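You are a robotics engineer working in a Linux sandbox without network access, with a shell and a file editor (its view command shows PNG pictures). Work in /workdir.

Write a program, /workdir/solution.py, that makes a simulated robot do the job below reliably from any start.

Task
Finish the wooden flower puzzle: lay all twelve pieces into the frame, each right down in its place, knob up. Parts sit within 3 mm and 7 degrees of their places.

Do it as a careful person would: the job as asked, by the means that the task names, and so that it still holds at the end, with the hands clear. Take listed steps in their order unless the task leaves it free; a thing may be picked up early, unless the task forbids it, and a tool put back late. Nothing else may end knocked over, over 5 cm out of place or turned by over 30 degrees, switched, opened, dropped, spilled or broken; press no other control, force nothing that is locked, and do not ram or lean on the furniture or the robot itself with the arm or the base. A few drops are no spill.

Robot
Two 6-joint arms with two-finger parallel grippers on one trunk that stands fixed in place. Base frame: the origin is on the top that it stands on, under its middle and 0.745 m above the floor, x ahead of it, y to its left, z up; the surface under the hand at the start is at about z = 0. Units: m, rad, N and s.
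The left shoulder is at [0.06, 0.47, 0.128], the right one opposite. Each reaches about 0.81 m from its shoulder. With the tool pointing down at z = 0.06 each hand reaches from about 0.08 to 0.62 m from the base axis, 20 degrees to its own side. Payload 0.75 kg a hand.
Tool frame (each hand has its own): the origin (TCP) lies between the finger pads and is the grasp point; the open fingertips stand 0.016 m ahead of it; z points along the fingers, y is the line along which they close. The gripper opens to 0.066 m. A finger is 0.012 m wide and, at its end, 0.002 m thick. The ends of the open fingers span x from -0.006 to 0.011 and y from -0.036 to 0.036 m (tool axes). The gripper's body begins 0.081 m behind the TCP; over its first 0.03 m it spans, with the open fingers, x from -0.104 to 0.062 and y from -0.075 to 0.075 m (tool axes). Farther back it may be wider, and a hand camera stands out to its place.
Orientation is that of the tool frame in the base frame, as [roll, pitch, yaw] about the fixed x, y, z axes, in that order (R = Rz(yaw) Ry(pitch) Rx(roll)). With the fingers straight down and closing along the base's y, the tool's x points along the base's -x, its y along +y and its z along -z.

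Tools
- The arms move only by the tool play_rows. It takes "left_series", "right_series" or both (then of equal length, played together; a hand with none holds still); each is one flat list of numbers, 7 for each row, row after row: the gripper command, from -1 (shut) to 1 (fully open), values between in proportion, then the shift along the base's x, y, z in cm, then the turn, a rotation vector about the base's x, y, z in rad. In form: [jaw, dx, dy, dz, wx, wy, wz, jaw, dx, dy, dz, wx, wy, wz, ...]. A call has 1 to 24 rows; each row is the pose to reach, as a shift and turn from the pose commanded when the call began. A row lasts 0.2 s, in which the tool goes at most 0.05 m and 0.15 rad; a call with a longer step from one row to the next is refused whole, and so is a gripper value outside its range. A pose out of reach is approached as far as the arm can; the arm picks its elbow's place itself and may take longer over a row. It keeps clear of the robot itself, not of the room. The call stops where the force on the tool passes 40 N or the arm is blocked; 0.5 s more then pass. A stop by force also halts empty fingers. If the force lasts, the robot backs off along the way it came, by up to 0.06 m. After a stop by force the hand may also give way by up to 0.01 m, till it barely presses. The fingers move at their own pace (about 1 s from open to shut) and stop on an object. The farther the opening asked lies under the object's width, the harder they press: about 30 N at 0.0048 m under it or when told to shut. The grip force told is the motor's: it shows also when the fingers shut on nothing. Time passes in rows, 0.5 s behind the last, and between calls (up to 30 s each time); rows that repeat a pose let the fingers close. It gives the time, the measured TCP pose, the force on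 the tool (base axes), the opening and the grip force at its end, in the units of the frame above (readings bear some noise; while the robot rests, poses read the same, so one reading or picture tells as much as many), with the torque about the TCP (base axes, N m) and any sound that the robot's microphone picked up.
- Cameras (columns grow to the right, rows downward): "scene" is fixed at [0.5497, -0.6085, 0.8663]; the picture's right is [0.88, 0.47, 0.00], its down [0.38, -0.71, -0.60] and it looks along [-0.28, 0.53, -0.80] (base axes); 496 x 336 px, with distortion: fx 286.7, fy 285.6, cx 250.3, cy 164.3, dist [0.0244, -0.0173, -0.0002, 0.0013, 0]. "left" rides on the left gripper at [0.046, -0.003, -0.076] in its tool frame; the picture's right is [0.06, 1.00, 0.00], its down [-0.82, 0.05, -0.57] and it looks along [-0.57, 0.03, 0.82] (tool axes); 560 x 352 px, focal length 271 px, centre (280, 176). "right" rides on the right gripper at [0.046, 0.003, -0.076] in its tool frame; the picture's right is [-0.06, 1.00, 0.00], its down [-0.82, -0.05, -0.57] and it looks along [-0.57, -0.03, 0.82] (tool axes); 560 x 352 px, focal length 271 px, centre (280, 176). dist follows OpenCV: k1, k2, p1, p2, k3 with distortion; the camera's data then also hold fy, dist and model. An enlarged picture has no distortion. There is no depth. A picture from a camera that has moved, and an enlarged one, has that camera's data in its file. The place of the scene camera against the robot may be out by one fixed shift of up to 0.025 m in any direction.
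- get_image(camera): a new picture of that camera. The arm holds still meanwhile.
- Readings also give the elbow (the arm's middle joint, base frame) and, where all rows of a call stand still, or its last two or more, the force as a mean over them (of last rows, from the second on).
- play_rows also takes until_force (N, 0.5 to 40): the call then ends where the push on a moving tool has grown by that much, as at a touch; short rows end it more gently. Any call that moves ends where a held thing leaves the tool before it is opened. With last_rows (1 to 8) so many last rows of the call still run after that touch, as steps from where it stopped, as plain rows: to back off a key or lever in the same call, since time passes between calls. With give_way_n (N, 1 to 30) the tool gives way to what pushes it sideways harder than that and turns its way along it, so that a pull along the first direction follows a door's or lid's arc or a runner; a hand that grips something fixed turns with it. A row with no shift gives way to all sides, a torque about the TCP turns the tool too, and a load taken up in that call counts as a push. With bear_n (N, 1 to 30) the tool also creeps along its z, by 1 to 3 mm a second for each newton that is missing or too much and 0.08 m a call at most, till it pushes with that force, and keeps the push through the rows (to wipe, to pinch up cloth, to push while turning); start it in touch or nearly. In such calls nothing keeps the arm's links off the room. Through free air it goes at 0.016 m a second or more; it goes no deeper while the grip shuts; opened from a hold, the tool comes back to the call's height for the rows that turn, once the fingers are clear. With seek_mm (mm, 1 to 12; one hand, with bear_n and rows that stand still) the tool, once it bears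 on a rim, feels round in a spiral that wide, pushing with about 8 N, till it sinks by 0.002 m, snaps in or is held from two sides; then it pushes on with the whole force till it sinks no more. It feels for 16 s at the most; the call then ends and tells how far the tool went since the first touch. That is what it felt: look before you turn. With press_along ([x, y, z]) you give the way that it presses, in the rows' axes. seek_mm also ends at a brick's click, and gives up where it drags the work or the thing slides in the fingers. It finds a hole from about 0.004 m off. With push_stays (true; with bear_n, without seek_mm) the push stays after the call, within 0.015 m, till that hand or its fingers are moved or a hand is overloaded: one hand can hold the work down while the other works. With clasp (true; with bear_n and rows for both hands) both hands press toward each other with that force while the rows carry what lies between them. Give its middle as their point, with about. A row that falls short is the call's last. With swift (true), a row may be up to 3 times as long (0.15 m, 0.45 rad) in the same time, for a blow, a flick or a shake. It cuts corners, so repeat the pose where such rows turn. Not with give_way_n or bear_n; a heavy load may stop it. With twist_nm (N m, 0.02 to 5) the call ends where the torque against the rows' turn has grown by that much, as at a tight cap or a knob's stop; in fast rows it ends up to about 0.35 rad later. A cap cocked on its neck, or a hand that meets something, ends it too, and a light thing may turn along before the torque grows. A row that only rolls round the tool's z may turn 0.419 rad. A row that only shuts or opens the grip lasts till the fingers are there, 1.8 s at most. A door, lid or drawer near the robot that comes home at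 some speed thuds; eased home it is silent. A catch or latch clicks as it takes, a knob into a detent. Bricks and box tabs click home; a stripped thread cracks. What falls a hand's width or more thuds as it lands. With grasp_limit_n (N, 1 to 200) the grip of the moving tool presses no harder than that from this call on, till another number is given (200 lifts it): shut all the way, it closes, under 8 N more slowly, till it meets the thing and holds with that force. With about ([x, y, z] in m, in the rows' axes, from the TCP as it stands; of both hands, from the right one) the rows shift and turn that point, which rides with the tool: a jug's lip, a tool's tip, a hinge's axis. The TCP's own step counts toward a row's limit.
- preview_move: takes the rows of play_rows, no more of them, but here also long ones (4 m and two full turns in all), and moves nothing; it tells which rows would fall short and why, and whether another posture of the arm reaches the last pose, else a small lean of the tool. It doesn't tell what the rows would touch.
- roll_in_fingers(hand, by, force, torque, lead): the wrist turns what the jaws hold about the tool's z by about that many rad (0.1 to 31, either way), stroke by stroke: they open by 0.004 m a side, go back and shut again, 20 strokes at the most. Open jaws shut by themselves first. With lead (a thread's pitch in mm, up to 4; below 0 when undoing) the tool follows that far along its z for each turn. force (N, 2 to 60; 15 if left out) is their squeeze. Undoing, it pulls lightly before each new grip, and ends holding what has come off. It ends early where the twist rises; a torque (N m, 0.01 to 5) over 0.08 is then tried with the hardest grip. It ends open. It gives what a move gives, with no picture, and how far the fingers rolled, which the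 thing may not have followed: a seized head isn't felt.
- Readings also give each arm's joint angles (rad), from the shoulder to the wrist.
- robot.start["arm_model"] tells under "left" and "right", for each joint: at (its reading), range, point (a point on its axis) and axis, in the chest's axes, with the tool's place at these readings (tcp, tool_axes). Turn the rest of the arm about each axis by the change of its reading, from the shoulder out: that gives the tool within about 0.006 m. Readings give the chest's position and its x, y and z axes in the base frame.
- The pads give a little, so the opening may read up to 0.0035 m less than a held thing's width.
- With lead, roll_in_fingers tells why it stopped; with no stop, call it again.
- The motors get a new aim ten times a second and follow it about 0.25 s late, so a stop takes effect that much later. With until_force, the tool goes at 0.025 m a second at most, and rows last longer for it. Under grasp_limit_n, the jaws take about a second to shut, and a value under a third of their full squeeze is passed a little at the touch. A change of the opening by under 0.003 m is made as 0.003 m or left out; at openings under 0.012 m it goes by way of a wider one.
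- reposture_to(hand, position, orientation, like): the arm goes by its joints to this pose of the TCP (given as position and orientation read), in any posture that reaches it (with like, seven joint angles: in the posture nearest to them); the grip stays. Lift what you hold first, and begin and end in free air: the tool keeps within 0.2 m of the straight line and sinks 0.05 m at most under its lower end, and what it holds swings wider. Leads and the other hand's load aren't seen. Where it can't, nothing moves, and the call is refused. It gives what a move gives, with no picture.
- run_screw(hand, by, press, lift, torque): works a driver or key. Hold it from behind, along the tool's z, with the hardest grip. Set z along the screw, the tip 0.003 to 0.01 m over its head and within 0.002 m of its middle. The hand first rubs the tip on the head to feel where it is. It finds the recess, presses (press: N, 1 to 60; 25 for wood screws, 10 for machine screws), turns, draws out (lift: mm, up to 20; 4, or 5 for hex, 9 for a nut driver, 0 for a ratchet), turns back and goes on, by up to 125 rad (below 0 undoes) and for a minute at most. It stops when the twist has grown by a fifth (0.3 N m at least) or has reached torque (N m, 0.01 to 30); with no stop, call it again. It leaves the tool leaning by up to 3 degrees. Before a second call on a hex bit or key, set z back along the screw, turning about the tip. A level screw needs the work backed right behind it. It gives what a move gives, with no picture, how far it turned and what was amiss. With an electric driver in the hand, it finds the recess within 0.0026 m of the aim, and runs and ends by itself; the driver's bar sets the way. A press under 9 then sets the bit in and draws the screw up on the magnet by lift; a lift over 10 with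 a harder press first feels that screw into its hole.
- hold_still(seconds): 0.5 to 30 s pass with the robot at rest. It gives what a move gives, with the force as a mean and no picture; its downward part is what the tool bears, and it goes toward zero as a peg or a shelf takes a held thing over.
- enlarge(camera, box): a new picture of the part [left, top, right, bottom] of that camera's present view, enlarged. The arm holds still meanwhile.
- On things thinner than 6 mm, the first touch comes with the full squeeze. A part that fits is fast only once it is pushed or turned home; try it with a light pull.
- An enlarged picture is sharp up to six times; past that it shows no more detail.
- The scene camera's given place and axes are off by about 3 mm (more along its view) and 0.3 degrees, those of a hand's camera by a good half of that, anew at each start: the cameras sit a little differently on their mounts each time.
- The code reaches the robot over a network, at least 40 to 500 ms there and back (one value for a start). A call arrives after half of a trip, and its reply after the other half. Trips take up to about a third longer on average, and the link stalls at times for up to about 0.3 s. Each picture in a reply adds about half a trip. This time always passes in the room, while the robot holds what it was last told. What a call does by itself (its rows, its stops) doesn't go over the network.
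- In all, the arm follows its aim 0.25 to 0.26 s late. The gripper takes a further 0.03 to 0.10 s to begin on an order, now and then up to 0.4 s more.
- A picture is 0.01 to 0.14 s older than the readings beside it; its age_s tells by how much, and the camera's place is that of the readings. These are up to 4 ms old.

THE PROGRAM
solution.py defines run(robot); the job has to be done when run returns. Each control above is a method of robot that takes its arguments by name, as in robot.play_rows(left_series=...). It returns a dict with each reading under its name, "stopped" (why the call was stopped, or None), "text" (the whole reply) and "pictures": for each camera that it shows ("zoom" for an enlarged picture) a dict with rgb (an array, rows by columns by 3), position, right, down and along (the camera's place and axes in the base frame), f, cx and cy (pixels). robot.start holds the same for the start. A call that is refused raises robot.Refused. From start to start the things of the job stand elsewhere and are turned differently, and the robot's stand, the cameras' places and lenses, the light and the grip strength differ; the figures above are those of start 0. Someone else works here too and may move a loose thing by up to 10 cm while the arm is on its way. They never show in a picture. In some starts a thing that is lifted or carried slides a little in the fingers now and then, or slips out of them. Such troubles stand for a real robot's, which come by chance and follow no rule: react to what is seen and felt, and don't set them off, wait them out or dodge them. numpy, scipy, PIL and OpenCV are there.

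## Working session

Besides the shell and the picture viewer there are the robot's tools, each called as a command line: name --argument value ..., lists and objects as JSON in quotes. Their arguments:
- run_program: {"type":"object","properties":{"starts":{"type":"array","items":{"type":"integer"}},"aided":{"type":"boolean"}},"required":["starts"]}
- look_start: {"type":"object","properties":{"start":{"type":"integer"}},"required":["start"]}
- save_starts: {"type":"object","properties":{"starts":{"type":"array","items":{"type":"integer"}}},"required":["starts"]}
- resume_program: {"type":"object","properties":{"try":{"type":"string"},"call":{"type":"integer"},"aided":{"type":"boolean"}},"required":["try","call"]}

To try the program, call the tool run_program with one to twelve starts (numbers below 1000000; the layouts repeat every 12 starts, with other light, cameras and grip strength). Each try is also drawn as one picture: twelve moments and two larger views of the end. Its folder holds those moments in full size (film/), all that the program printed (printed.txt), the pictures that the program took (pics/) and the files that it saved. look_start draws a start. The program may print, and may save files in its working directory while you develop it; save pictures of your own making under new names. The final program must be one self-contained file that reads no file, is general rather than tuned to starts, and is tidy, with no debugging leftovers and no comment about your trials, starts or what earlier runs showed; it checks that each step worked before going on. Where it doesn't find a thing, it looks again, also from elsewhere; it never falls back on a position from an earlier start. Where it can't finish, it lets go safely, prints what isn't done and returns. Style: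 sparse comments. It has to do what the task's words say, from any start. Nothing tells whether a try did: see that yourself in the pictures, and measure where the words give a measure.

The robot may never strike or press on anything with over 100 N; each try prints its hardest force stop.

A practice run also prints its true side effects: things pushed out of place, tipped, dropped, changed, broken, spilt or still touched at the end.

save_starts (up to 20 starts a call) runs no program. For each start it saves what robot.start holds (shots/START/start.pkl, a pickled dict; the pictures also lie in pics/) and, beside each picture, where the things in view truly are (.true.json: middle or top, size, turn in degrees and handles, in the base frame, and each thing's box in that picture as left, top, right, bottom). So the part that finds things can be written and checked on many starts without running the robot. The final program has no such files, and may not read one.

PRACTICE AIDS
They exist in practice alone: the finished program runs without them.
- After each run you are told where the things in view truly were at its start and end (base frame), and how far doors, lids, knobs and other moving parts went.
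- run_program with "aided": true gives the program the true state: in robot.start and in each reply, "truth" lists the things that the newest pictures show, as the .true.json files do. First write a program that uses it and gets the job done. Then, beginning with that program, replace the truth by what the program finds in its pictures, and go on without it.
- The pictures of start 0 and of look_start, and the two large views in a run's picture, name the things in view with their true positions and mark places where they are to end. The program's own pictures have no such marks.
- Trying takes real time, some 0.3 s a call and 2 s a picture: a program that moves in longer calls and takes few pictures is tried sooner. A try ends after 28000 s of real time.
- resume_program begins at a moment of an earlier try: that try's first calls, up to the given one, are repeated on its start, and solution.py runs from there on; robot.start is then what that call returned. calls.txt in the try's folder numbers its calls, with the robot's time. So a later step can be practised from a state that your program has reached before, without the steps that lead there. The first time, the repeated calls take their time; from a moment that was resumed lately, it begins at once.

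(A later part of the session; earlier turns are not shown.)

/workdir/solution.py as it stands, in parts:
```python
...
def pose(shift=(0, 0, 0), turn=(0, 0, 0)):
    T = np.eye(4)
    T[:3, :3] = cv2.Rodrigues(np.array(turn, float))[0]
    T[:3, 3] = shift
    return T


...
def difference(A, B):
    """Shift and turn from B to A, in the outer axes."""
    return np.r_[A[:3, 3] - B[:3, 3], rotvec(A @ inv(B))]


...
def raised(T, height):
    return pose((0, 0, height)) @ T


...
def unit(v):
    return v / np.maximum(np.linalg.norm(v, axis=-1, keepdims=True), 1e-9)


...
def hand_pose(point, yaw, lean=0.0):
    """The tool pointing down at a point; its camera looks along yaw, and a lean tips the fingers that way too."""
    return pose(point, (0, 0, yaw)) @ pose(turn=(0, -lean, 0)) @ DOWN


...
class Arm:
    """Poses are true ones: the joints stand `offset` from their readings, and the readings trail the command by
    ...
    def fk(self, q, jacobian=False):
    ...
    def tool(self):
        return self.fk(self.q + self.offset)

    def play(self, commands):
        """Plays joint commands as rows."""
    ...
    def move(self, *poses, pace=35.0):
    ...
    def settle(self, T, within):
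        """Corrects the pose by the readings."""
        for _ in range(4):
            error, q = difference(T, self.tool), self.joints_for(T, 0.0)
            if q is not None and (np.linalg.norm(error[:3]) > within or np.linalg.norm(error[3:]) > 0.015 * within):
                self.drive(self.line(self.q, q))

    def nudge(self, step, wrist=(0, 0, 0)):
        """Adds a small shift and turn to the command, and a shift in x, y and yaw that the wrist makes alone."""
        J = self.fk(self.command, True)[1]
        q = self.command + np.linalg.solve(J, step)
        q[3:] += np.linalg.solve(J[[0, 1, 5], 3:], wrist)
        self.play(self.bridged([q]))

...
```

View /workdir/pics/sheet.png

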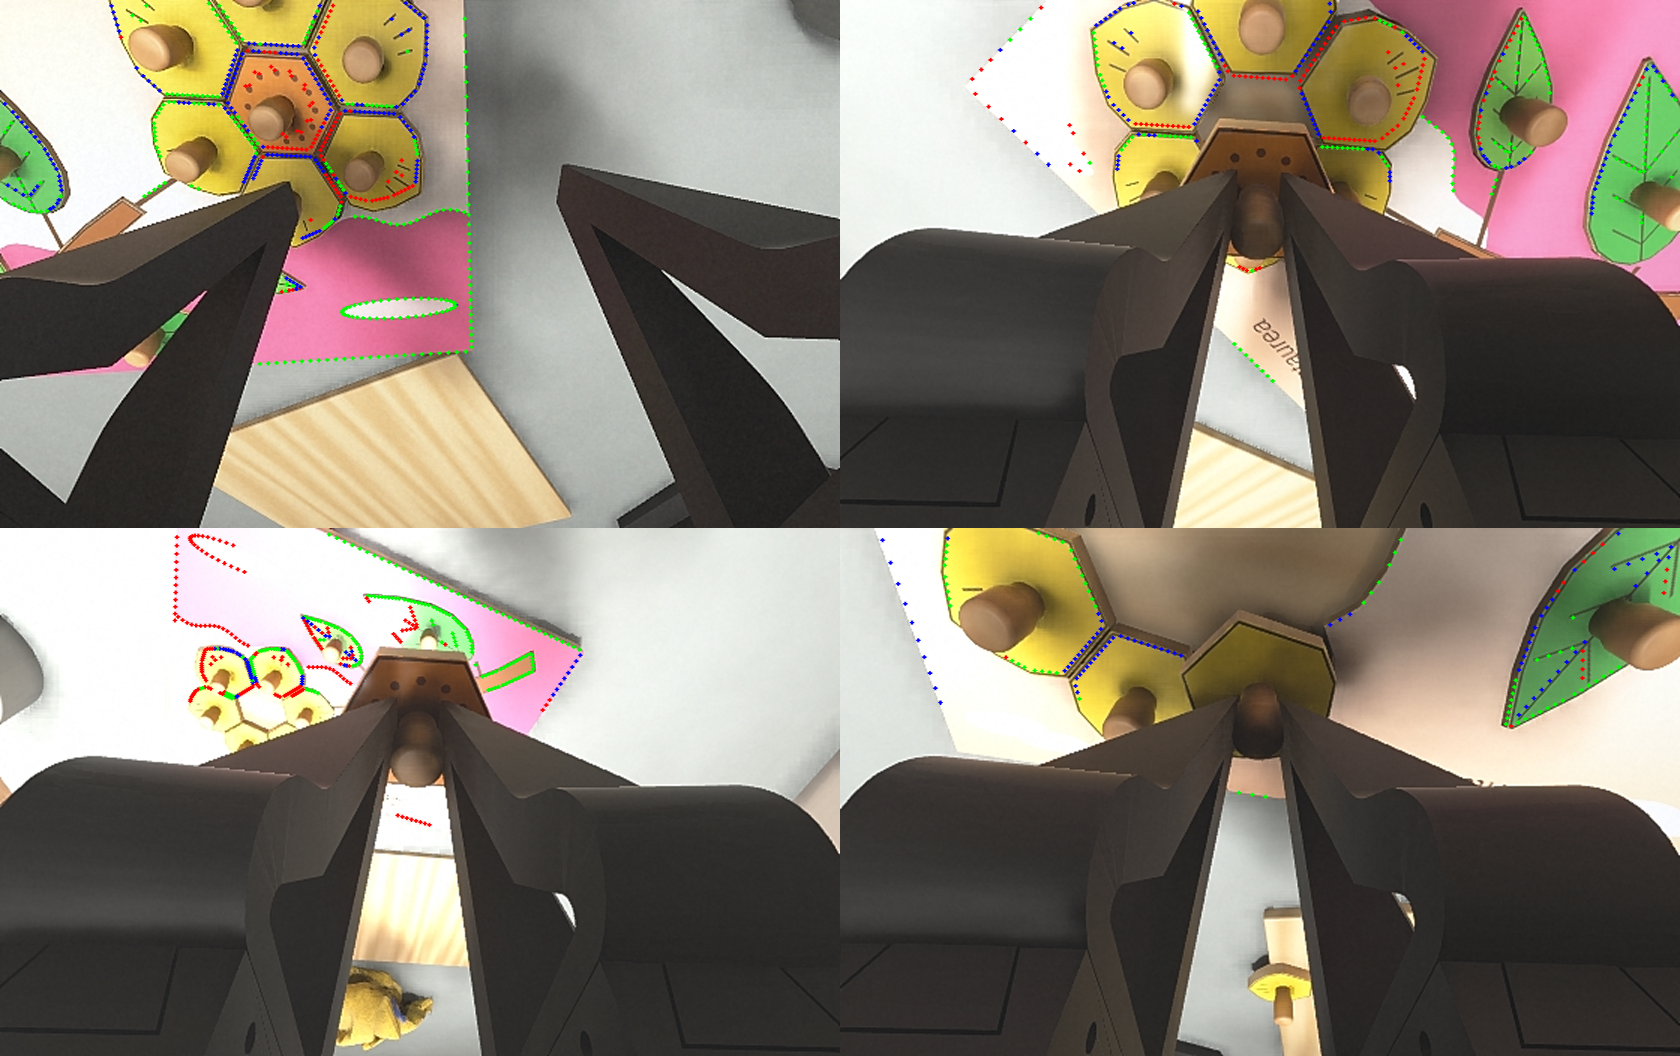

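```bash
cd /workdir && grep 'descent a' runs/017_start1/notes.txt | sed -n '2,3p;5p' | cut -c1-1500; echo; grep 'descent a' runs/017_start0/notes.txt | sed -n '11,14p' | cut -c150-1700
```

```text
[41 228s] descent a(0.8 -1.6 z28.3 y5 F1) a(1.2 0.1 z26.3 y4 F3) a(0.2 0.1 z25.0 y4 F2) a(0.3 0.2 z23.8 y4 F2) a(-0.1 0.1 z23.0 y-4 F2) a(0.2 0.4 z21.2 y-4 F1) a(0.4 0.1 z20.4 y-4 F3) a(-0.1 0.1 z17.7 y-6 F4) a(-0.7 -0.0 z15.9 y5 F3) a(0.1 0.2 z12.9 y4 F3) p(-1.7 1.3 z9.2 y3 F1) p(-0.4 1.1 z6.9 y0 F1) p(-0.2 1.1 z6.8 y0 F2) p(0.0 1.1 z6.7 y-4 F3) p(0.1 1.1 z6.8 y-5 F5) p(0.4 1.6 z6.7 y-7 F4) p(0.3 1.6 z6.3 y-10 F6) s(0.3 1.7 z6.2 y-8 F5) s(-0.1 2.1 z4.4 y-8 F7) s(-0.1 2.1 z4.4 y-8 F3) s(-0.1 2.1 z4.4 y-8 F4) s(-0.1 2.2 z4.3 y-8 F5) s(-0.1 2.3 z4.4 y-8 F6) s(-0.1 2.3 z4.4 y-8 F6) s(0.2 2.1 z4.8 y-7 F7) s(0.4 2.1 z4.8 y-7 F8) s(0.5 2.1 z4.8 y-7 F8) s(0.5 2.1 z4.8 y-7 F10) s(0.5 2.1 z4.8 y-7 F10) s(0.5 2.2 z4.8 y-8 F12) s(0.5 2.2 z4.6 y-8 F9) s(0.5 2.2 z4.6 y-8 F10) s(0.5 2.1 z4.6 y-8 F10) | tilt [ 6.2 14.8]
[44 264s] descent a(1.3 -1.3 z31.6 y1 F0) a(0.8 -0.8 z28.2 y1 F1) a(1.7 -0.4 z28.0 y-0 F2) a(1.1 -0.1 z24.5 y1 F2) a(-1.4 0.5 z22.5 y1 F1) a(-1.0 0.5 z20.4 y1 F1) a(-0.6 0.6 z18.8 y1 F1) a(0.4 0.3 z17.4 y1 F2) a(0.8 0.3 z14.8 y1 F3) p(0.7 0.3 z13.5 y2 F2) p(0.5 0.3 z12.6 y2 F3) p(0.4 0.2 z11.5 y2 F2) p(0.7 0.2 z10.0 y2 F2) p(-0.4 0.0 z7.8 y2 F2) p(-0.6 0.0 z7.5 y2 F2) p(0.2 -0.1 z7.1 y2 F2) p(0.2 -0.1 z6.6 y2 F4) p(0.2 0.1 z6.1 y2 F5) p(0.3 0.5 z5.7 y2 F5) p(0.1 1.6 z4.1 y-0 F5) p(-0.0 1.8 z3.7 y-0 F9) s(-0.0 1.8 z3.7 y-0 F7) s(-0.0 1.8 z3.7 y-0 F7) s(-0.1 1.7 z3.7 y-0 F8) s(-0.1 1.8 z3.7 y-1 F8) s(-0.1 1.8 z3.6 y-1 F8) s(0.5 1.5 z3.8 y-1 F10) s(1.3 1.8 z3.8 y-1 F9) s(1.3 1.8 z3.9 y-1 F8) s(1.4 1.8 z3.9 y-1 F10) s(1.4 1.7 z3.9 y-1 F12) s(1.4 1.7 z3.8 y-1 F11) s(1.5 1.7 z3.8 y-0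 F12) s(1.5 1.7 z3.8 y-0 F11) s(1.5 1.7 z3.7 y-0 F11) s(1.5 1.7 z3.7 y-0 F10) s(1.5 1.7 z3.7 y-0 F9) s(0.1 1.2 z0.9 y1 F6) | tilt [10.1 -7.1]
[62 405s] descent a(0.9 2.3 z15.8 y-9 F-1) a(0.2 0.0 z14.5 y1 F-1) a(0.1 0.0 z12.9 y2 F0) a(0.3 -0.1 z11.7 y2 F0) p(1.0 0.2 z8.8 y1 F-0) p(0.3 0.1 z6.8 y0 F-1) p(0.5 0.1 z6.7 y1 F0) p(0.2 0.1 z7.0 y1 F-2) p(0.0 0.0 z7.1 y1 F-1) p(0.0 0.0 z7.1 y1 F0) p(0.4 -0.1 z7.2 y1 F1) p(0.8 -0.1 z7.2 y1 F1) p(1.2 0.1 z5.9 y1 F1) p(0.9 0.2 z3.9 y2 F1) p(0.9 0.2 z3.4 y0 F1) p(0.8 0.4 z3.0 y0 F-0) p(0.8 0.4 z3.0 y1 F2) p(0.8 0.4 z2.8 y1 F2) p(0.8 0.4 z2.7 y1 F2) p(0.8 0.5 z2.2 y1 F6) s(0.9 0.4 z1.9 y1 F6) s(0.9 0.4 z1.9 y1 F6) s(0.9 0.4 z2.0 y-0 F5) s(0.9 0.5 z2.0 y-1 F4) s(0.8 0.5 z2.2 y-2 F3) s(-0.3 0.4 z2.4 y-2 F4) s(-1.1 0.6 z2.2 y-2 F4) s(-1.1 0.5 z2.2 y-2 F4) s(-2.0 0.3 z2.3 y-2 F1) s(-2.8 0.3 z2.3 y-1 F0) s(-2.8 0.3 z2.2 y-1 F2) s(-2.7 0.3 z2.1 y-1 F5) s(-2.7 0.3 z2.1 y-1 F4) s(-2.1 0.1 z1.7 y-0 F6) s(-1.7 0.1 z1.7 y1 F6) s(-1.6 0.0 z1.7 y1 F6) s(-1.6 -0.0 z1.7 y2 F6) s(-1.5 0.0 z1.8 y4 F7) s(-1.5 0.0 z1.8 y4 F8) s(-0.2 0.0 z1.6 y4 F7) s(0.3 -0.2 z1.7 y4 F7) s(0.4 -0.1 z1.7 y4 F8) s(0.4 -0.1 z1.6 y4 F11) s(0.4 -0.0 z1.5 y3 F10) s(0.4 -0.0 z1.4 y3 F10) s(0.5 -0.1 z1.5 y2 F9) s(0.5 -0.1 z1.5 y3 F8) s(0.6 -0.1 z1.4 y1 F7) | tilt [18.1 -6.6]

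.6 z16.4 y3 F2) a(-0.9 -0.4 z14.0 y1 F1) p(-0.4 1.3 z12.5 y1 F3) p(-0.3 1.2 z10.7 y1 F2) p(0.5 0.5 z9.9 y1 F3) p(-0.1 0.6 z8.0 y0 F3) p(0.1 0.5 z7.8 y0 F2) p(-1.1 -0.4 z5.4 y0 F1) p(-1.1 -0.4 z5.4 y0 F4) p(-0.4 -0.0 z5.3 y0 F10) s(-0.4 -0.0 z5.3 y0 F9) s(-0.4 -0.0 z5.3 y0 F6) s(-0.4 -0.1 z5.3 y-1 F7) s(-0.4 -0.0 z5.4 y-2 F6) s(1.4 0.2 z4.8 y-1 F7) s(1.5 0.1 z4.8 y-1 F9) s(1.7 0.1 z4.8 y-1 F9) s(1.7 0.1 z4.8 y-1 F10) s(1.7 0.2 z4.8 y0 F9) s(1.7 0.2 z4.8 y0 F9) s(1.6 0.1 z4.7 y-0 F9) s(1.6 0.2 z4.7 y-1 F8) s(0.9 0.6 z4.2 y-1 F7) s(0.4 0.6 z3.9 y-0 F5) s(-1.2 1.2 z2.7 y-0 F4) p(-1.3 1.2 z2.7 y-1 F6) | tilt [21.  -2.5]
13.8 y-2 F3) p(-1.2 0.6 z11.4 y2 F2) p(-1.5 0.4 z10.5 y2 F3) p(-0.2 -0.6 z9.7 y-0 F3) p(-0.0 -0.6 z9.2 y-0 F3) p(-0.2 -0.6 z7.9 y-1 F3) p(-0.7 0.0 z6.5 y1 F7) s(-0.5 0.0 z6.3 y1 F6) s(-0.5 0.1 z6.2 y1 F6) s(-0.5 0.1 z6.3 y1 F6) s(-0.3 0.0 z6.4 y2 F6) s(-0.3 0.0 z6.3 y2 F7) s(-0.1 0.2 z6.6 y2 F7) s(-0.1 0.2 z6.6 y2 F6) s(-0.0 0.1 z6.6 y2 F8) s(0.1 0.1 z6.5 y2 F9) s(0.1 0.1 z6.5 y2 F9) s(0.1 0.1 z6.5 y2 F10) s(0.1 0.1 z6.5 y2 F9) s(-0.1 0.1 z6.4 y2 F9) s(-0.1 0.1 z6.3 y3 F7) s(-0.1 0.1 z6.2 y3 F8) s(-0.2 0.1 z6.3 y3 F8) s(-0.2 0.1 z6.3 y3 F6) s(-0.1 0.1 z6.4 y4 F6) s(-0.1 0.1 z6.4 y2 F7) s(0.1 0.1 z6.4 y2 F7) s(0.2 0.1 z6.5 y2 F8) s(0.2 0.1 z6.5 y2 F8) s(0.3 0.1 z6.5 y2 F8) s(0.2 -0.0 z6.5 y2 F10) s(0.2 0.0 z6.4 y2 F11) s(0.1 0.0 z6.4 y2 F10) s(0.1 -0.0 z6.3 y3 F9) s(-0.0 0.1 z6.2 y3 F9) | tilt [ 0.5 -4. ]
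2 z15.4 y2 F1) a(1.2 0.2 z12.7 y4 F3) p(1.8 -0.0 z12.3 y5 F2) p(1.1 0.0 z10.7 y5 F2) p(0.5 0.1 z9.2 y4 F2) p(-0.5 0.1 z7.6 y4 F1) p(-1.0 0.0 z6.7 y4 F2) p(-0.6 0.1 z6.6 y4 F3) p(-0.5 0.1 z6.3 y4 F4) p(-0.3 0.2 z6.2 y4 F7) s(-0.3 0.2 z6.2 y4 F7) s(-0.4 0.2 z6.2 y4 F8) s(-0.2 0.2 z6.2 y4 F7) s(-0.1 0.3 z6.3 y4 F7) s(-0.1 0.3 z6.3 y5 F8) s(0.0 0.4 z6.6 y3 F9) s(0.2 0.4 z6.6 y3 F11) s(0.2 0.4 z6.6 y3 F12) s(0.2 0.2 z6.7 y3 F12) s(0.2 0.2 z6.5 y3 F13) s(0.1 0.2 z6.6 y3 F12) s(0.1 0.2 z6.4 y5 F12) s(0.0 0.1 z6.4 y4 F12) s(0.0 0.1 z6.4 y4 F9) s(-0.1 0.1 z6.3 y4 F8) s(-0.3 0.2 z6.1 y4 F9) s(-0.4 0.2 z5.7 y4 F9) s(-1.8 0.4 z4.8 y4 F7) | tilt [-2.2  0.8]
.2 z14.3 y6 F2) p(-1.5 0.7 z11.4 y7 F0) p(-1.0 1.0 z11.4 y2 F0) p(-1.2 0.2 z11.2 y-1 F0) p(-1.5 0.4 z10.0 y-1 F1) p(2.0 -0.4 z9.4 y-1 F3) p(2.0 -0.7 z7.9 y-2 F3) p(2.0 -0.6 z7.4 y-1 F5) s(1.8 -0.8 z7.3 y-4 F6) s(1.8 -0.8 z7.3 y-4 F6) s(1.5 -0.8 z7.2 y-4 F8) s(-0.0 -0.4 z6.8 y-4 F5) s(-0.3 -0.4 z6.7 y-4 F4) s(-1.2 0.1 z6.3 y-4 F5) s(-1.4 0.1 z6.2 y-4 F5) s(-1.5 0.3 z6.2 y-6 F3) s(-1.6 0.3 z6.2 y-6 F4) s(-2.4 0.5 z6.5 y-7 F2) s(-2.9 0.7 z6.3 y-7 F2) s(-2.7 1.5 z5.8 y-8 F4) p(-2.7 1.8 z5.2 y-10 F4) p(-2.6 2.4 z4.1 y-10 F4) s(-2.3 2.6 z3.6 y-10 F4) s(-2.2 2.6 z3.6 y-12 F5) s(-2.0 2.6 z3.6 y-12 F6) s(-1.9 2.7 z3.6 y-12 F7) s(-1.8 2.6 z3.5 y-14 F8) s(-1.5 2.6 z3.4 y-14 F8) s(-0.7 1.2 z1.8 y-14 F6) | tilt [-4.4  4.2]
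```

```bash
cd /workdir && ls dev old old/src1 runs | head -120; for d in runs/00[5-9]* runs/01[0-6]*; do echo $d $(grep -c . $d/notes.txt 2>/dev/null); done; grep -l -i 'shoulder only\|single' runs/*/solution.py | head
```

```text
dev:
base0.py
build.sh
cal0.pkl
cal11.pkl
ds.py
exp_prev.py
geo1.pkl
geo1.py
geo2.pkl
geo2.py
geo3.py
hooks.py
kin0.py
lib.py
mos.py
p1.py
p2.py
plot.py
sheet.py
t1.py
t10.py
t11.py
t12.py
t13.py
t14.py
t15.py
t16.py
t17.py
t18.py
t19.py
t2.py
t20.py
t21.py
t22.py
t23.py
t24.py
t25.py
t3.py
t4.py
t5.py
t6.pkl
t6.py
t7.pkl
t7.py
t8.pkl
t8.py
t9.py
tpl_green.pkl
tpl_orange.pkl
tpl_yellow.pkl
v0.py
v1.py
v2.py
v3.py
v4.py
v5.py
v6.py
x_collect.py
x_down.py
x_head.py
x_ins1.py
x_ins2.py
x_loop.py
x_rep.py
x_side.py
x_stiff.py

old:
solution_exp.py
src1

old/src1:
a_geometry.py
b_puzzle.py
c_vision.py
d_pieces.py
e_arm.py
f_scene.py
g_job.py

runs:
002_start1
003_start0
004_start11
004_start8
005_start11
006_start0
006_start11
007_start11
007_start3
008_start11
008_start3
009_start0
010_start0
010_start1
010_start3
010_start4
011_start4
011_start7
012_start0
013_start0
013_start5
014_start0
015_start0
016_start0
017_start0
017_start1
018_start0
runs/005_start11
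runs/006_start0
runs/006_start11
runs/007_start11
runs/007_start3
runs/008_start11
runs/008_start3
runs/009_start0
runs/010_start0
runs/010_start1
runs/010_start3
runs/010_start4
runs/011_start4
runs/011_start7
runs/012_start0 169
runs/013_start0 0
runs/013_start5 0
runs/014_start0 0
runs/015_start0 36
runs/016_start0 289
```

```bash
cd /workdir && cat dev/x_down.py | head -70; echo ------; head -60 dev/x_rep.py
```

```text
def run(robot):
    arms={s:Arm(robot,s) for s in ('left','right')}
    for side,p,yaw in (('right',(330,-30,110),1.0),('right',(250,-100,110),-2.0),('left',(400,60,110),0.5),('left',(280,10,110),-1.0)):
        a=arms[side]
        T=hand_pose(p,yaw)
        a.move(T);a.settle(T,1)
        rad=unit(np.r_[np.array(p[:2])-a.points[1,:2],0]);B=np.array([rad,np.cross((0,0,1),rad),(0,0,1)])
        note('==',side,p,a.q.round(2).tolist())
        def rows(*steps):
            r=robot.play_rows(**{side+'_series':[float(v) for s in steps for v in (1,*(np.array(s)/10),0,0,0)]});a.read(r)
            e=difference(a.tool,T)*K
            return np.r_[B@e[:3],B@e[3:]]
        for mode in range(4):
          for rep in range(2):
            out=[rows((0,0,-10),(0,0,-10))]
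            if mode==0:
                for k in range(8): out.append(rows(*[(0,0,-2)]*3))
            if mode==1:
                for k in range(8): out.append(rows((0,0,-2)))
            if mode==2:
                for k in range(2): out.append(rows(*[(0,0,-j) for j in range(1,9)]))
            if mode==3:
                for k in range(4): out.append(rows((0,0,-4)))
            out=np.array(out)
            note(mode,'r',out[:,0],'t',out[:,1],'z',out[:,2],'yaw',out[:,5].round(0))
            rows((0,0,26),(0,0,26))
        a.move(hand_pose((280,a.sign*400,220),0))
------
def run(robot):
    rng=np.random.default_rng(0);out=[]
    for side,p,yaw in (('right',(330,-30,110),1.0),('left',(260,40,110),-2.0)):
        a=Arm(robot,side)
        a.move(hand_pose(p,yaw));a.settle(hand_pose(p,yaw),1)
        q0=a.q.copy();c0=a.q+a.sag
        a.play([c0])
        for joints in ([0,2,5],[3,4],[1]):
          for amp,n in ((.012,1),(.03,1),(.03,4)):
            for rep in range(8):
                m=np.zeros(6);m[joints]=1
                d=m*(0 if rep<3 else rng.uniform(-.004,.004,6))
                far=c0-m*(amp+FRICTION);end=c0+d+m*FRICTION
                a.play([far,far]+[far+(end-far)*k/n for k in range(1,n+1)]+[end])
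                q1=a.q.copy()
                a.play([end-m*FRICTION]*2)
                out.append((side,joints,amp,n,d,q1-q0,a.q-q0))
        a.move(hand_pose((280,a.sign*400,220),0))
    pickle.dump(out,open('rep.pkl','wb'))
```

```bash
cd /workdir && cat > dev/x_arc.py <<'E'

np.set_printoptions(precision=1,suppress=True,linewidth=220)
def run(robot):
    F=open('notes.txt','w')
    def note(*a): print(*a,file=F,flush=True)
    rng=np.random.default_rng(1)
    arms={s:Arm(robot,s) for s in ('left','right')}
    for a in arms.values(): a.move(hand_pose((280,a.sign*400,220),0))
    for side,p,yaw in (('right',(330,-30,90),1.0),('right',(250,-100,90),-2.0),('right',(400,60,90),0.5),('left',(400,60,90),0.5),('left',(280,-10,90),-1.0),('left',(300,150,90),2.0)):
        a=arms[side]
        T=hand_pose(p,yaw)
        a.move(raised(T,30));a.move(raised(T,10),pace=10)
        rad=unit(np.r_[np.array(p[:2])-a.points[1,:2],0]);B=np.array([rad,np.cross((0,0,1),rad),(0,0,1)])
        note('==',side,p,a.q.round(2).tolist())
        for rep in range(3):
            for k in range(4): a.nudge([0,0,-2.5,0,0,0])
            G=pose((*rng.uniform(-1.5,1.5,2),0))@a.tool@pose(turn=(0,0,rng.uniform(-.01,.01)))
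            def err():
                e=difference(a.tool,G);return np.r_[B@e[:3],e[5]*1e3]
            out=[err()];qs=[a.q.copy()]
            for k in range(12):
                J=a.fk(a.command,True)[1][[0,1,5],3:]
                dq=-np.linalg.solve(J,difference(a.tool,G)[[0,1,5]])
                size=np.linalg.norm(J*[[1],[1],[40]],axis=0)
                act=np.abs(dq)*size>0.17
                if not act.any(): break
                step=np.sign(dq)*np.maximum(0.8*np.abs(dq),(0.3,0.45,0.6)[rep]/size)*act
                a.play([a.command+np.r_[0,0,0,step]]);out.append(err());qs.append(a.q.copy())
            o=np.array(out);note('align r',o[:,0],'t',o[:,1],'yaw',o[:,3].round(0),'z',o[-1,2].round(1))
            G=a.tool;out=[];q0=a.q.copy();Fz=[]
            for k in range(9):
                J=a.fk(a.command,True)[1]
                a.play([a.command+np.r_[0,-1.3/J[2,1],0,0,0,0]]);out.append(err());Fz.append(a.upward_force)
            o=np.array(out);note('  arc r',o[:,0],'t',o[:,1],'z',o[:,2],'slope',round(-(B@J[:3,1])[0]/J[2,1],2),'dq',(a.q-q0)*1e3,'F',np.round(Fz))
            a.move(raised(T,30),pace=10);a.move(raised(T,10),pace=10)
        a.move(hand_pose((280,a.sign*400,220),0))
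E
cat src/[a-h]_*.py dev/x_arc.py > solution.py
```

```text
(no output)
```

run_program --starts '[0,4]' --aided true

```text
start 0: the program crashed; ended at 75 s after 78 calls; force stops 0; side effects: none; picture: runs/019_start0/film.png
truly, at the start (base frame, m): puzzle frame middle [0.308, -0.021, 0.009], turned 162.0 degrees; yellow petal piece middle [0.463, 0.173, 0.022], turned 125.0 degrees; yellow petal piece middle [0.344, 0.272, 0.022], turned 84.0 degrees; yellow petal piece middle [0.192, 0.367, 0.019], turned -60.0 degrees; yellow petal piece middle [0.465, -0.424, 0.022], turned 158.0 degrees; yellow petal piece middle [0.354, -0.411, 0.022], turned 24.0 degrees; yellow petal piece middle [0.232, -0.272, 0.022], turned 174.0 degrees; orange middle piece middle [0.353, -0.3, 0.022], turned -80.0 degrees; large leaf piece middle [0.327, 0.386, 0.022], turned 124.0 degrees; long leaf piece middle [0.458, -0.295, 0.022], turned 151.0 degrees; broad leaf piece middle [0.202, -0.416, 0.018], turned -175.0 degrees; small leaf piece middle [0.253, 0.257, 0.022], turned -54.0 degrees; brown stalk piece middle [0.415, 0.319, 0.022], turned -80.0 degrees; puzzle pieces board middle [0.35, -0.333, 0.004], turned -92.0 degrees; puzzle parts board middle [0.333, 0.275, 0.004], turned -85.0 degrees
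truly, at the end (base frame, m): puzzle frame middle [0.308, -0.021, 0.009], turned 162.0 degrees; yellow petal piece middle [0.463, 0.173, 0.022], turned 125.0 degrees; yellow petal piece middle [0.344, 0.272, 0.022], turned 84.0 degrees; yellow petal piece middle [0.192, 0.367, 0.019], turned -60.0 degrees; yellow petal piece middle [0.465, -0.424, 0.022], turned 158.0 degrees; yellow petal piece middle [0.354, -0.411, 0.022], turned 24.0 degrees; yellow petal piece middle [0.232, -0.272, 0.022], turned 174.0 degrees; orange middle piece middle [0.353, -0.3, 0.022], turned -80.0 degrees; large leaf piece middle [0.327, 0.386, 0.022], turned 124.0 degrees; long leaf piece middle [0.458, -0.295, 0.022], turned 151.0 degrees; broad leaf piece middle [0.202, -0.416, 0.018], turned -175.0 degrees; small leaf piece middle [0.253, 0.257, 0.022], turned -54.0 degrees; brown stalk piece middle [0.415, 0.319, 0.022], turned -80.0 degrees; puzzle pieces board middle [0.35, -0.333, 0.004], turned -92.0 degrees; puzzle parts board middle [0.333, 0.275, 0.004], turned -85.0 degrees; yellow t-shirt middle [0.305, -0.586, 0.028], its own corners (two of the hem, then the upper outer ends) [[0.242, -0.568, 0.002], [0.271, -0.655, 0.002], [0.301, -0.682, 0.001], [0.261, -0.504, 0.001]], the middle of its top edge [0.405, -0.607, 0.002], 20% lying open
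Traceback (most recent call last):
  File "solution.py", line 1561, in run
    a.move(raised(T,30));a.move(raised(T,10),pace=10)
    ~~~~~~^^^^^^^^^^^^^^
  File "solution.py", line 746, in move
    raise Setback('a pose is out of reach')
<run_path>.Setback: a pose is out of reach

start 4: the program crashed; ended at 78 s after 86 calls; force stops 0; side effects: none; picture: runs/019_start4/film.png
truly, at the start (base frame, m): puzzle frame middle [0.33, 0.08, 0.009], turned -90.0 degrees; yellow petal piece middle [0.482, 0.283, 0.022], turned -166.0 degrees; yellow petal piece middle [0.356, 0.318, 0.022], turned -156.0 degrees; yellow petal piece middle [0.276, 0.514, 0.02], turned -17.0 degrees; yellow petal piece middle [0.429, -0.283, 0.022], turned 110.0 degrees; yellow petal piece middle [0.356, -0.305, 0.022], turned -78.0 degrees; yellow petal piece middle [0.083, -0.185, 0.014], turned 129.0 degrees; orange middle piece middle [0.35, -0.145, 0.022], turned -80.0 degrees; large leaf piece middle [0.357, 0.407, 0.022], turned -65.0 degrees; long leaf piece middle [0.406, -0.092, 0.022], turned -175.0 degrees; broad leaf piece middle [0.281, -0.271, 0.022], turned -143.0 degrees; small leaf piece middle [0.275, 0.376, 0.022], turned 91.0 degrees; brown stalk piece middle [0.45, 0.5, 0.022], turned 101.0 degrees; puzzle parts board middle [0.35, 0.388, 0.004], turned -86.0 degrees; puzzle pieces board middle [0.35, -0.215, 0.004], turned -90.0 degrees
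truly, at the end (base frame, m): puzzle frame middle [0.33, 0.08, 0.009], turned -90.0 degrees; yellow petal piece middle [0.482, 0.283, 0.022], turned -166.0 degrees; yellow petal piece middle [0.356, 0.318, 0.022], turned -156.0 degrees; yellow petal piece middle [0.276, 0.514, 0.02], turned -17.0 degrees; yellow petal piece middle [0.429, -0.283, 0.022], turned 110.0 degrees; yellow petal piece middle [0.356, -0.305, 0.022], turned -78.0 degrees; yellow petal piece middle [0.083, -0.185, 0.014], turned 129.0 degrees; orange middle piece middle [0.35, -0.145, 0.022], turned -80.0 degrees; large leaf piece middle [0.357, 0.407, 0.022], turned -65.0 degrees; long leaf piece middle [0.406, -0.092, 0.022], turned -175.0 degrees; broad leaf piece middle [0.281, -0.271, 0.022], turned -143.0 degrees; small leaf piece middle [0.275, 0.376, 0.022], turned 91.0 degrees; brown stalk piece middle [0.45, 0.5, 0.022], turned 101.0 degrees; yellow t-shirt middle [0.305, -0.486, 0.028], its own corners (two of the hem, then the upper outer ends) [[0.242, -0.468, 0.002], [0.271, -0.555, 0.002], [0.301, -0.582, 0.001], [0.261, -0.404, 0.001]], the middle of its top edge [0.405, -0.507, 0.002], 20% lying open; puzzle parts board middle [0.35, 0.388, 0.004], turned -86.0 degrees; puzzle pieces board middle [0.35, -0.215, 0.004], turned -90.0 degrees
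Traceback (most recent call last):
  File "solution.py", line 1561, in run
    a.move(raised(T,30));a.move(raised(T,10),pace=10)
    ~~~~~~^^^^^^^^^^^^^^
  File "solution.py", line 746, in move
    raise Setback('a pose is out of reach')
<run_path>.Setback: a pose is out of reach
```

```bash
cd /workdir && cat runs/019_start0/notes.txt; head -30 runs/019_start4/notes.txt
```

```text
== right (330, -30, 90) [1.02, 0.61, 1.11, 0.01, 1.43, 0.02]
align r [-1.2 -0.6 -0.1  0.   0.2] t [-0.7 -0.7  0.   0.1  0. ] yaw [-7. -4.  8.  5.  1.] z -2.3
  arc r [-1.2 -1.5 -0.7 -0.5 -2.3 -1.9 -1.5 -2.5 -1.6] t [-0.   0.2  0.2  0.3 -0.5 -0.2 -0.1 -0.1 -0.2] z [-1.2 -1.8 -2.2 -3.1 -7.1 -7.6 -8.1 -9.5 -9.4] slope -0.09 dq [-0.5 15.4  4.9  0.2 -1.3  4.5] F [ 1.  2.  3.  2. -2.  2.  1.  1.  1.]
align r [-0.2 -0.4 -0.4 -0.4  1.4 -0.2 -0.3  0.9 -0.6 -0.7  0.7  0.7 -0.2] t [ 1.4 -0.1 -0.1 -0.1 -0.1 -0.1 -0.1  0.  -0.1 -0.   0.1  0.1 -0.1] yaw [-2.  0.  0.  0. -1. -1. -1.  0. -1. -1. -1. -1.  0.] z -3.7
  arc r [ 0.7 -0.6 -0.7  0.  -0.7 -0.3 -1.4 -0.6 -1. ] t [-0.  -0.1 -0.1  0.1  0.2  0.2  0.1 -0.1 -0. ] z [-0.3 -0.4 -1.4 -1.3 -4.4 -4.5 -7.1 -7.3 -8.3] slope -0.09 dq [-1.  16.4 -0.4  2.3  2.  -1.4] F [ 2.  0.  0.  2.  0.  2. -0.  2.  1.]
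align r [-0.3  0.3  0.3 -1.1 -1.1 -1.   0.2  0.3  0.3 -0.1 -0.1 -0.1 -1.7] t [ 1.   0.8  0.8 -0.8 -0.8 -0.3 -0.5  0.4  0.5  0.4  0.4  0.4 -1.1] yaw [1. 1. 1. 3. 2. 3. 2. 1. 1. 1. 3. 3. 2.] z -3.3
  arc r [-0.1  1.3  1.8  1.4  0.5 -0.6 -0.3  0.3 -0.1] t [ 0.  -0.2 -0.2 -0.1 -0.8 -0.5 -0.5 -0.7 -0.4] z [ 0.  -0.1 -0.2 -1.4 -3.3 -5.9 -6.  -6.  -8.5] slope -0.09 dq [-0.1 13.9  4.6 -1.9 -8.5 -1.7] F [1. 2. 3. 2. 0. 0. 1. 2. 2.]
== right (330, -30, 90) [1.02, 0.6, 1.11, 0.01, 1.43, 0.02]
align r [-1.2 -0.6 -0.4 -0.5  0.4  0.2  0.3 -0.4 -0.5 -1.4 -1.  -0.4  1.7] t [-0.7 -0.6 -0.6 -0.1  1.6  0.7 -0.2  0.   0.1 -0.1 -0.1  0.2 -0.4] yaw [-7. -7. -2. -0. -1.  6.  6. -2. -2. -2. -2. -2. -2.] z -2.8
  arc r [-0.4  0.5  0.9  0.8  0.8  0.4 -0.3  0.1 -0.3] t [0.  0.1 0.1 0.8 0.7 0.6 0.5 0.3 0.3] z [ 0.  -0.1 -0.6 -1.1 -2.1 -3.4 -5.1 -6.1 -7.7] slope -0.09 dq [  1.3   6.5  14.7  -2.1 -18.1   2.7] F [-0.  3.  2.  3.  3.  3.  2.  2.  3.]
align r [-0.2 -0.9 -1.  -0.2  0.4  0.5  0.6 -0.2 -0.6 -0.5  1.3 -0.  -0.2] t [ 1.4  0.1  0.   0.9  0.9 -0.8 -0.9 -0.8  1.   1.   0.4 -0.6 -0.5] yaw [-2. -1. -1. -2. -2. -1. -1. -1. -2. -2. -1.  0.  0.] z -4.3
  arc r [-0.4 -1.  -0.9 -0.8 -0.7 -1.  -0.4  0.1 -0.2] t [-0.3 -0.1 -0.1 -0.1 -0.2  0.2  0.5  0.6  0.6] z [-1.1 -1.3 -1.3 -1.4 -3.  -5.1 -6.4 -6.6 -7.8] slope -0.09 dq [  0.3  10.1   8.7   2.1 -11.8   1. ] F [ 1. -0.  0.  0.  1. -0.  2.  2.  2.]
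align r [-0.3 -0.3  0.9 -0.6 -1.2  0.9  0.9 -0.5 -0.5  0.6  0.2 -0.4 -0.8] t [ 1.   1.  -0.4 -0.3 -0.3  1.1  1.1 -0.2 -0.2  0.6  0.8 -0.2 -0.3] yaw [1. 1. 2. 3. 2. 2. 2. 2. 2. 3. 2. 2. 2.] z -1.6
  arc r [ 0.3  0.5  1.3  1.   0.9  0.7 -0.4 -1.  -0.6] t [0.1 0.1 0.1 0.1 0.5 0.6 0.7 0.7 0.7] z [-0.  -0.1 -0.2 -1.  -2.2 -3.2 -6.4 -7.6 -7.8] slope -0.09 dq [ -0.2   8.6  11.3   4.2 -13.   -1.9] F [1. 2. 2. 3. 2. 3. 1. 2. 2.]
```

```bash
cd /workdir && cat > dev/x_tiny.py <<'E'

np.set_printoptions(precision=1,suppress=True,linewidth=250)
def run(robot):
    F=open('notes.txt','w')
    def note(*a): print(*a,file=F,flush=True)
    a=Arm(robot,'right')
    T=hand_pose((330,-100,140),1.0)
    a.move(T);a.settle(T,1)
    J=a.fk(a.q,True)[1];note('vertical',np.linalg.solve(J,[0,0,-1,0,0,0])*1e3)
    for j,size,n in ((5,1,30),(5,-2.5,20),(5,5,10),(4,1,30),(4,-2.5,20),(4,5,10),(1,2.5,20),(1,-5,10),(1,5,10)):
        q0=a.q.copy();out=[]
        for k in range(n):
            d=np.zeros(6);d[j]=size*1e-3
            a.play([a.command+d]);out.append((a.q-q0)*1e3)
        out=np.array(out);note(j,size,n,'end',out[-1]);note('    ',out[:,j])
        if j!=5: note('  elbow',out[:,2]);note('  other',out[:,5-j])
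    for rep in range(2):
        q0=a.q.copy();out=[]
        for k in range(10):
            a.play([a.command]);out.append((a.q-q0)*1e3)
        note('still',np.array(out).T)
E
cat src/[a-h]_*.py dev/x_tiny.py > solution.py
```

```text
(no output)
```

run_program --starts '[4]' --aided true

```text
start 4: the program ran to its end; ended at 143 s after 185 calls; force stops 0; side effects: none; picture: runs/020_start4/film.png
truly, at the start (base frame, m): puzzle frame middle [0.33, 0.08, 0.009], turned -90.0 degrees; yellow petal piece middle [0.482, 0.283, 0.022], turned -166.0 degrees; yellow petal piece middle [0.356, 0.318, 0.022], turned -156.0 degrees; yellow petal piece middle [0.276, 0.514, 0.02], turned -17.0 degrees; yellow petal piece middle [0.429, -0.283, 0.022], turned 110.0 degrees; yellow petal piece middle [0.356, -0.305, 0.022], turned -78.0 degrees; yellow petal piece middle [0.083, -0.185, 0.014], turned 129.0 degrees; orange middle piece middle [0.35, -0.145, 0.022], turned -80.0 degrees; large leaf piece middle [0.357, 0.407, 0.022], turned -65.0 degrees; long leaf piece middle [0.406, -0.092, 0.022], turned -175.0 degrees; broad leaf piece middle [0.281, -0.271, 0.022], turned -143.0 degrees; small leaf piece middle [0.275, 0.376, 0.022], turned 91.0 degrees; brown stalk piece middle [0.45, 0.5, 0.022], turned 101.0 degrees; puzzle parts board middle [0.35, 0.388, 0.004], turned -86.0 degrees; puzzle pieces board middle [0.35, -0.215, 0.004], turned -90.0 degrees
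truly, at the end (base frame, m): puzzle frame middle [0.33, 0.08, 0.009], turned -90.0 degrees; yellow petal piece middle [0.482, 0.283, 0.022], turned -166.0 degrees; yellow petal piece middle [0.356, 0.318, 0.022], turned -156.0 degrees; yellow petal piece middle [0.276, 0.514, 0.02], turned -17.0 degrees; yellow petal piece middle [0.429, -0.283, 0.022], turned 110.0 degrees; yellow petal piece middle [0.356, -0.305, 0.022], turned -78.0 degrees; yellow petal piece middle [0.083, -0.185, 0.014], turned 129.0 degrees; orange middle piece middle [0.35, -0.145, 0.022], turned -80.0 degrees; large leaf piece middle [0.357, 0.407, 0.022], turned -65.0 degrees; long leaf piece middle [0.406, -0.092, 0.022], turned -175.0 degrees; broad leaf piece middle [0.281, -0.271, 0.022], turned -143.0 degrees; small leaf piece middle [0.275, 0.376, 0.022], turned 91.0 degrees; brown stalk piece middle [0.45, 0.5, 0.022], turned 101.0 degrees; puzzle pieces board middle [0.35, -0.215, 0.004], turned -90.0 degrees; puzzle parts board middle [0.35, 0.388, 0.004], turned -86.0 degrees; yellow t-shirt middle [0.305, -0.486, 0.028], its own corners (two of the hem, then the upper outer ends) [[0.242, -0.468, 0.002], [0.271, -0.555, 0.002], [0.301, -0.582, 0.001], [0.261, -0.404, 0.001]], the middle of its top edge [0.405, -0.507, 0.002], 20% lying open
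```

```bash
cd /workdir && cat runs/020_start4/notes.txt
```

```text
vertical [ 0.   0.6  2.5 -0.  -3.1  0. ]
5 1 30 end [  3.  -10.2   6.7   5.2   1.7  25.2]
     [-0.7 -0.5 -0.3 -0.1 -0.1  0.1  8.1  9.6  9.8  8.   8.1  8.1  8.2  8.4  8.4 18.  18.  18.1 18.2 18.2 18.3 17.4 17.4 23.9 23.9 23.9 24.1 24.  25.  25.2]
5 -2.5 20 end [  1.1  -3.3   2.4   0.4  -3.  -31. ]
     [  0.2   0.2  -0.1  -0.1  -0.8  -0.2  -3.6  -5.7  -7.5  -7.5  -7.4 -17.4 -17.3 -17.3 -19.3 -21.2 -29.2 -29.1 -31.1 -31. ]
5 5 10 end [-0.3 -1.2  2.5 -0.2 -4.5 33.7]
     [ 0.   0.   0.   3.6  6.6  9.7 20.9 22.9 26.1 33.7]
4 1 30 end [ 0.2 -2.5  2.5 -2.7 27.9  3.7]
     [ 1.1 -0.3  1.1  0.8  5.4  5.4  5.3  5.6  5.6  3.3  5.9 10.7 14.4 14.7 14.6 14.9 14.9 14.7 14.8 14.8 17.7 18.  15.6 26.5 26.7 27.2 27.2 28.  28.  27.9]
  elbow [-0.3  0.7 -0.3  1.4 -0.7 -0.7 -0.4 -0.6 -0.6  0.4 -1.4  0.6  0.2 -0.   0.4  0.2  0.2  0.6  1.1  1.1  1.6  1.4  4.4  3.9  4.1  3.4  3.9  2.2  2.2  2.5]
  other [ 0.2 -0.5  0.2 -1.1  0.2  0.2 -0.  -0.1 -0.1 -0.7  0.4 -1.3 -0.6 -0.7 -1.  -1.  -1.  -1.3 -1.8 -1.8 -2.4 -2.5 -3.1 -2.5 -2.9 -2.6 -3.2 -2.3 -2.3 -2.5]
4 -2.5 20 end [ -0.2  -1.3  -1.5  -0.  -41.2  -0.2]
     [  0.   -0.3  -4.6  -6.7  -4.  -10.4 -10.  -10.8 -16.1 -14.8 -21.6 -21.5 -27.7 -27.3 -35.3 -35.1 -35.1 -40.8 -43.8 -41.2]
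  elbow [ 0.   1.4 -0.4 -0.2 -1.4  0.9  0.3 -0.1 -0.1 -0.2 -0.3 -0.6 -1.  -1.3 -2.2 -2.9 -2.9 -0.4 -0.3 -1.5]
  other [ 0.  -1.1  0.  -0.1  0.5 -1.5 -1.4 -1.1 -0.9 -1.  -1.2 -1.  -1.3 -1.4 -0.5 -0.  -0.  -1.8 -1.9 -1.3]
4 5 10 end [ 0.3 -0.5  6.7  3.1 35.9  1.9]
     [-2.1 -2.1  2.7  7.5  7.1 20.1 22.7 29.9 35.7 35.9]
  elbow [ 0.4  0.4  1.  -0.9  1.6  4.4  2.7  2.8  3.6  6.7]
  other [-0.2 -0.2 -0.7  0.5  0.4 -1.5 -0.4 -0.7 -1.2 -0.5]
1 2.5 20 end [ 0.2 38.6  0.6 -1.8  6.8  1.5]
     [-0.2 -1.4 -1.2 -0.5 -1.3 -0.7  3.7  4.7  5.4  6.2 14.  13.9 16.7 16.4 23.3 23.4 25.8 29.2 31.3 38.6]
  elbow [0.9 4.8 4.3 2.9 4.7 4.5 3.6 3.4 3.3 3.5 1.8 2.  1.  3.2 1.8 3.7 0.9 2.2 1.4 0.6]
  other [-0.8 -5.4  1.9  2.6 -1.5  1.2  4.7  2.9  3.2  2.3  7.2  5.2  5.2 -0.6  5.8  3.8  1.2  1.6  2.2  6.8]
1 -5 10 end [ -0.6 -25.8  -6.9  -1.5   3.6  -0.4]
     [  0.5  -0.1  -0.3  -0.8  -4.7  -9.  -15.1 -18.8 -18.6 -25.8]
  elbow [-0.8 -0.1  0.  -0.5  0.2  0.3 -0.8 -0.5 -7.1 -6.9]
  other [ 0.3  1.3 -0.8 -0.7  2.5  0.8 -2.1 -0.7  9.7  3.6]
1 5 10 end [-0.2 18.4  4.3 -0.4 -4.8 -0.1]
     [-2.5 -3.6 -2.4 -3.5 -3.7  3.6  4.  11.2 12.  18.4]
  elbow [-0.2  1.1 -0.6  0.9  2.2  0.1  7.   6.3  5.3  4.3]
  other [-0.2 -4.4  2.1 -2.4 -5.5 -2.8 -9.  -4.5 -4.4 -4.8]
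still [[-0.  -0.1  0.7  0.9  1.1  1.1  0.7  0.6  0.6  0.4]
 [ 0.1 -0.1 -0.  -0.2 -0.7 -0.7  0.8  0.7  0.7  1.5]
 [ 0.2  0.9  1.4  2.   3.5  3.8  1.9  2.8  3.   2.4]
 [ 0.  -0.  -2.  -2.  -2.  -2.  -1.  -1.  -1.  -1. ]
 [-0.3 -0.8 -1.4 -1.8 -2.8 -3.1 -0.7 -1.4 -1.7 -2. ]
 [-0.  -0.1  1.   1.2  1.4  1.4  0.9  0.7  0.7  0.5]]
still [[ 0.   0.  -0.1 -0.1 -0.1 -0.1  0.3  0.2  0.4  0.4]
 [ 0.1  0.1 -0.1 -0.1  1.4  1.5  1.8  1.5  1.4  1.5]
 [ 0.2  0.2  0.9  1.1 -0.7 -0.5 -1.1 -0.6 -0.1  0.2]
 [ 0.   0.  -0.  -0.  -0.  -0.  -0.  -0.  -0.  -0. ]
 [-0.3 -0.3 -0.8 -1.1  1.4  1.1  1.3  1.1  0.7  0.4]
 [ 0.   0.  -0.1 -0.1 -0.1 -0.1  0.3  0.2  0.4  0.4]]
```

```bash
cd /workdir && cat > dev/x_raw.py <<'E'

import pickle
np.set_printoptions(precision=1,suppress=True,linewidth=250)
def run(robot):
    F=open('notes.txt','w');R=[]
    def note(*a): print(*a,file=F,flush=True)
    a=Arm(robot,'right')
    T=hand_pose((330,-100,140),1.0)
    a.move(T);a.settle(T,1)
    def show(tag,r):
        R.append((tag,{k:v for k,v in r.items() if k!='pictures'}))
        note(tag,r['right_position'],r['right_orientation'],r['right_joint angles'],r['right_elbow'])
    def cam():
        p=robot.get_image(camera='right')['pictures']['right'];R.append(('cam',{k:v for k,v in p.items() if k!='rgb'}));note('cam',p['position'],p['along'])
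    for k in range(8): show('still',robot.play_rows(right_series=[1,0,0,0,0,0,0]))
    for k in range(2): cam()
    for k in range(3): show('hold',robot.hold_still(seconds=0.5))
    for k in range(8):
        show('tiny',robot.play_rows(right_series=[1,0.01*(-1)**k,0,0,0,0,0]))
        if k%2: cam()
    for k in range(16):
        show('down',robot.play_rows(right_series=[1,0,0,-.13,0,0,0]))
        if k%4==3: cam()
    pickle.dump(R,open('raw.pkl','wb'))
E
cat src/[a-h]_*.py dev/x_raw.py > solution.py
```

```text
(no output)
```

run_program --starts '[4]' --aided true

```text
start 4: the program ran to its end; ended at 34 s after 50 calls; force stops 0; side effects: none; picture: runs/021_start4/film.png
truly, at the start (base frame, m): puzzle frame middle [0.33, 0.08, 0.009], turned -90.0 degrees; yellow petal piece middle [0.482, 0.283, 0.022], turned -166.0 degrees; yellow petal piece middle [0.356, 0.318, 0.022], turned -156.0 degrees; yellow petal piece middle [0.276, 0.514, 0.02], turned -17.0 degrees; yellow petal piece middle [0.429, -0.283, 0.022], turned 110.0 degrees; yellow petal piece middle [0.356, -0.305, 0.022], turned -78.0 degrees; yellow petal piece middle [0.083, -0.185, 0.014], turned 129.0 degrees; orange middle piece middle [0.35, -0.145, 0.022], turned -80.0 degrees; large leaf piece middle [0.357, 0.407, 0.022], turned -65.0 degrees; long leaf piece middle [0.406, -0.092, 0.022], turned -175.0 degrees; broad leaf piece middle [0.281, -0.271, 0.022], turned -143.0 degrees; small leaf piece middle [0.275, 0.376, 0.022], turned 91.0 degrees; brown stalk piece middle [0.45, 0.5, 0.022], turned 101.0 degrees; puzzle parts board middle [0.35, 0.388, 0.004], turned -86.0 degrees; puzzle pieces board middle [0.35, -0.215, 0.004], turned -90.0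 degrees
truly, at the end (base frame, m): puzzle frame middle [0.33, 0.08, 0.009], turned -90.0 degrees; yellow petal piece middle [0.482, 0.283, 0.022], turned -166.0 degrees; yellow petal piece middle [0.356, 0.318, 0.022], turned -156.0 degrees; yellow petal piece middle [0.276, 0.514, 0.02], turned -17.0 degrees; yellow petal piece middle [0.429, -0.283, 0.022], turned 110.0 degrees; yellow petal piece middle [0.356, -0.305, 0.022], turned -78.0 degrees; yellow petal piece middle [0.083, -0.185, 0.014], turned 129.0 degrees; orange middle piece middle [0.35, -0.145, 0.022], turned -80.0 degrees; large leaf piece middle [0.357, 0.407, 0.022], turned -65.0 degrees; long leaf piece middle [0.406, -0.092, 0.022], turned -175.0 degrees; broad leaf piece middle [0.281, -0.271, 0.022], turned -143.0 degrees; small leaf piece middle [0.275, 0.376, 0.022], turned 91.0 degrees; brown stalk piece middle [0.45, 0.5, 0.022], turned 101.0 degrees; puzzle pieces board middle [0.35, -0.215, 0.004], turned -90.0 degrees; puzzle parts board middle [0.35, 0.388, 0.004], turned -86.0 degrees; yellow t-shirt middle [0.305, -0.486, 0.028], its own corners (two of the hem, then the upper outer ends) [[0.242, -0.468, 0.002], [0.271, -0.555, 0.002], [0.301, -0.582, 0.001], [0.261, -0.404, 0.001]], the middle of its top edge [0.405, -0.507, 0.002], 20% lying open
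```

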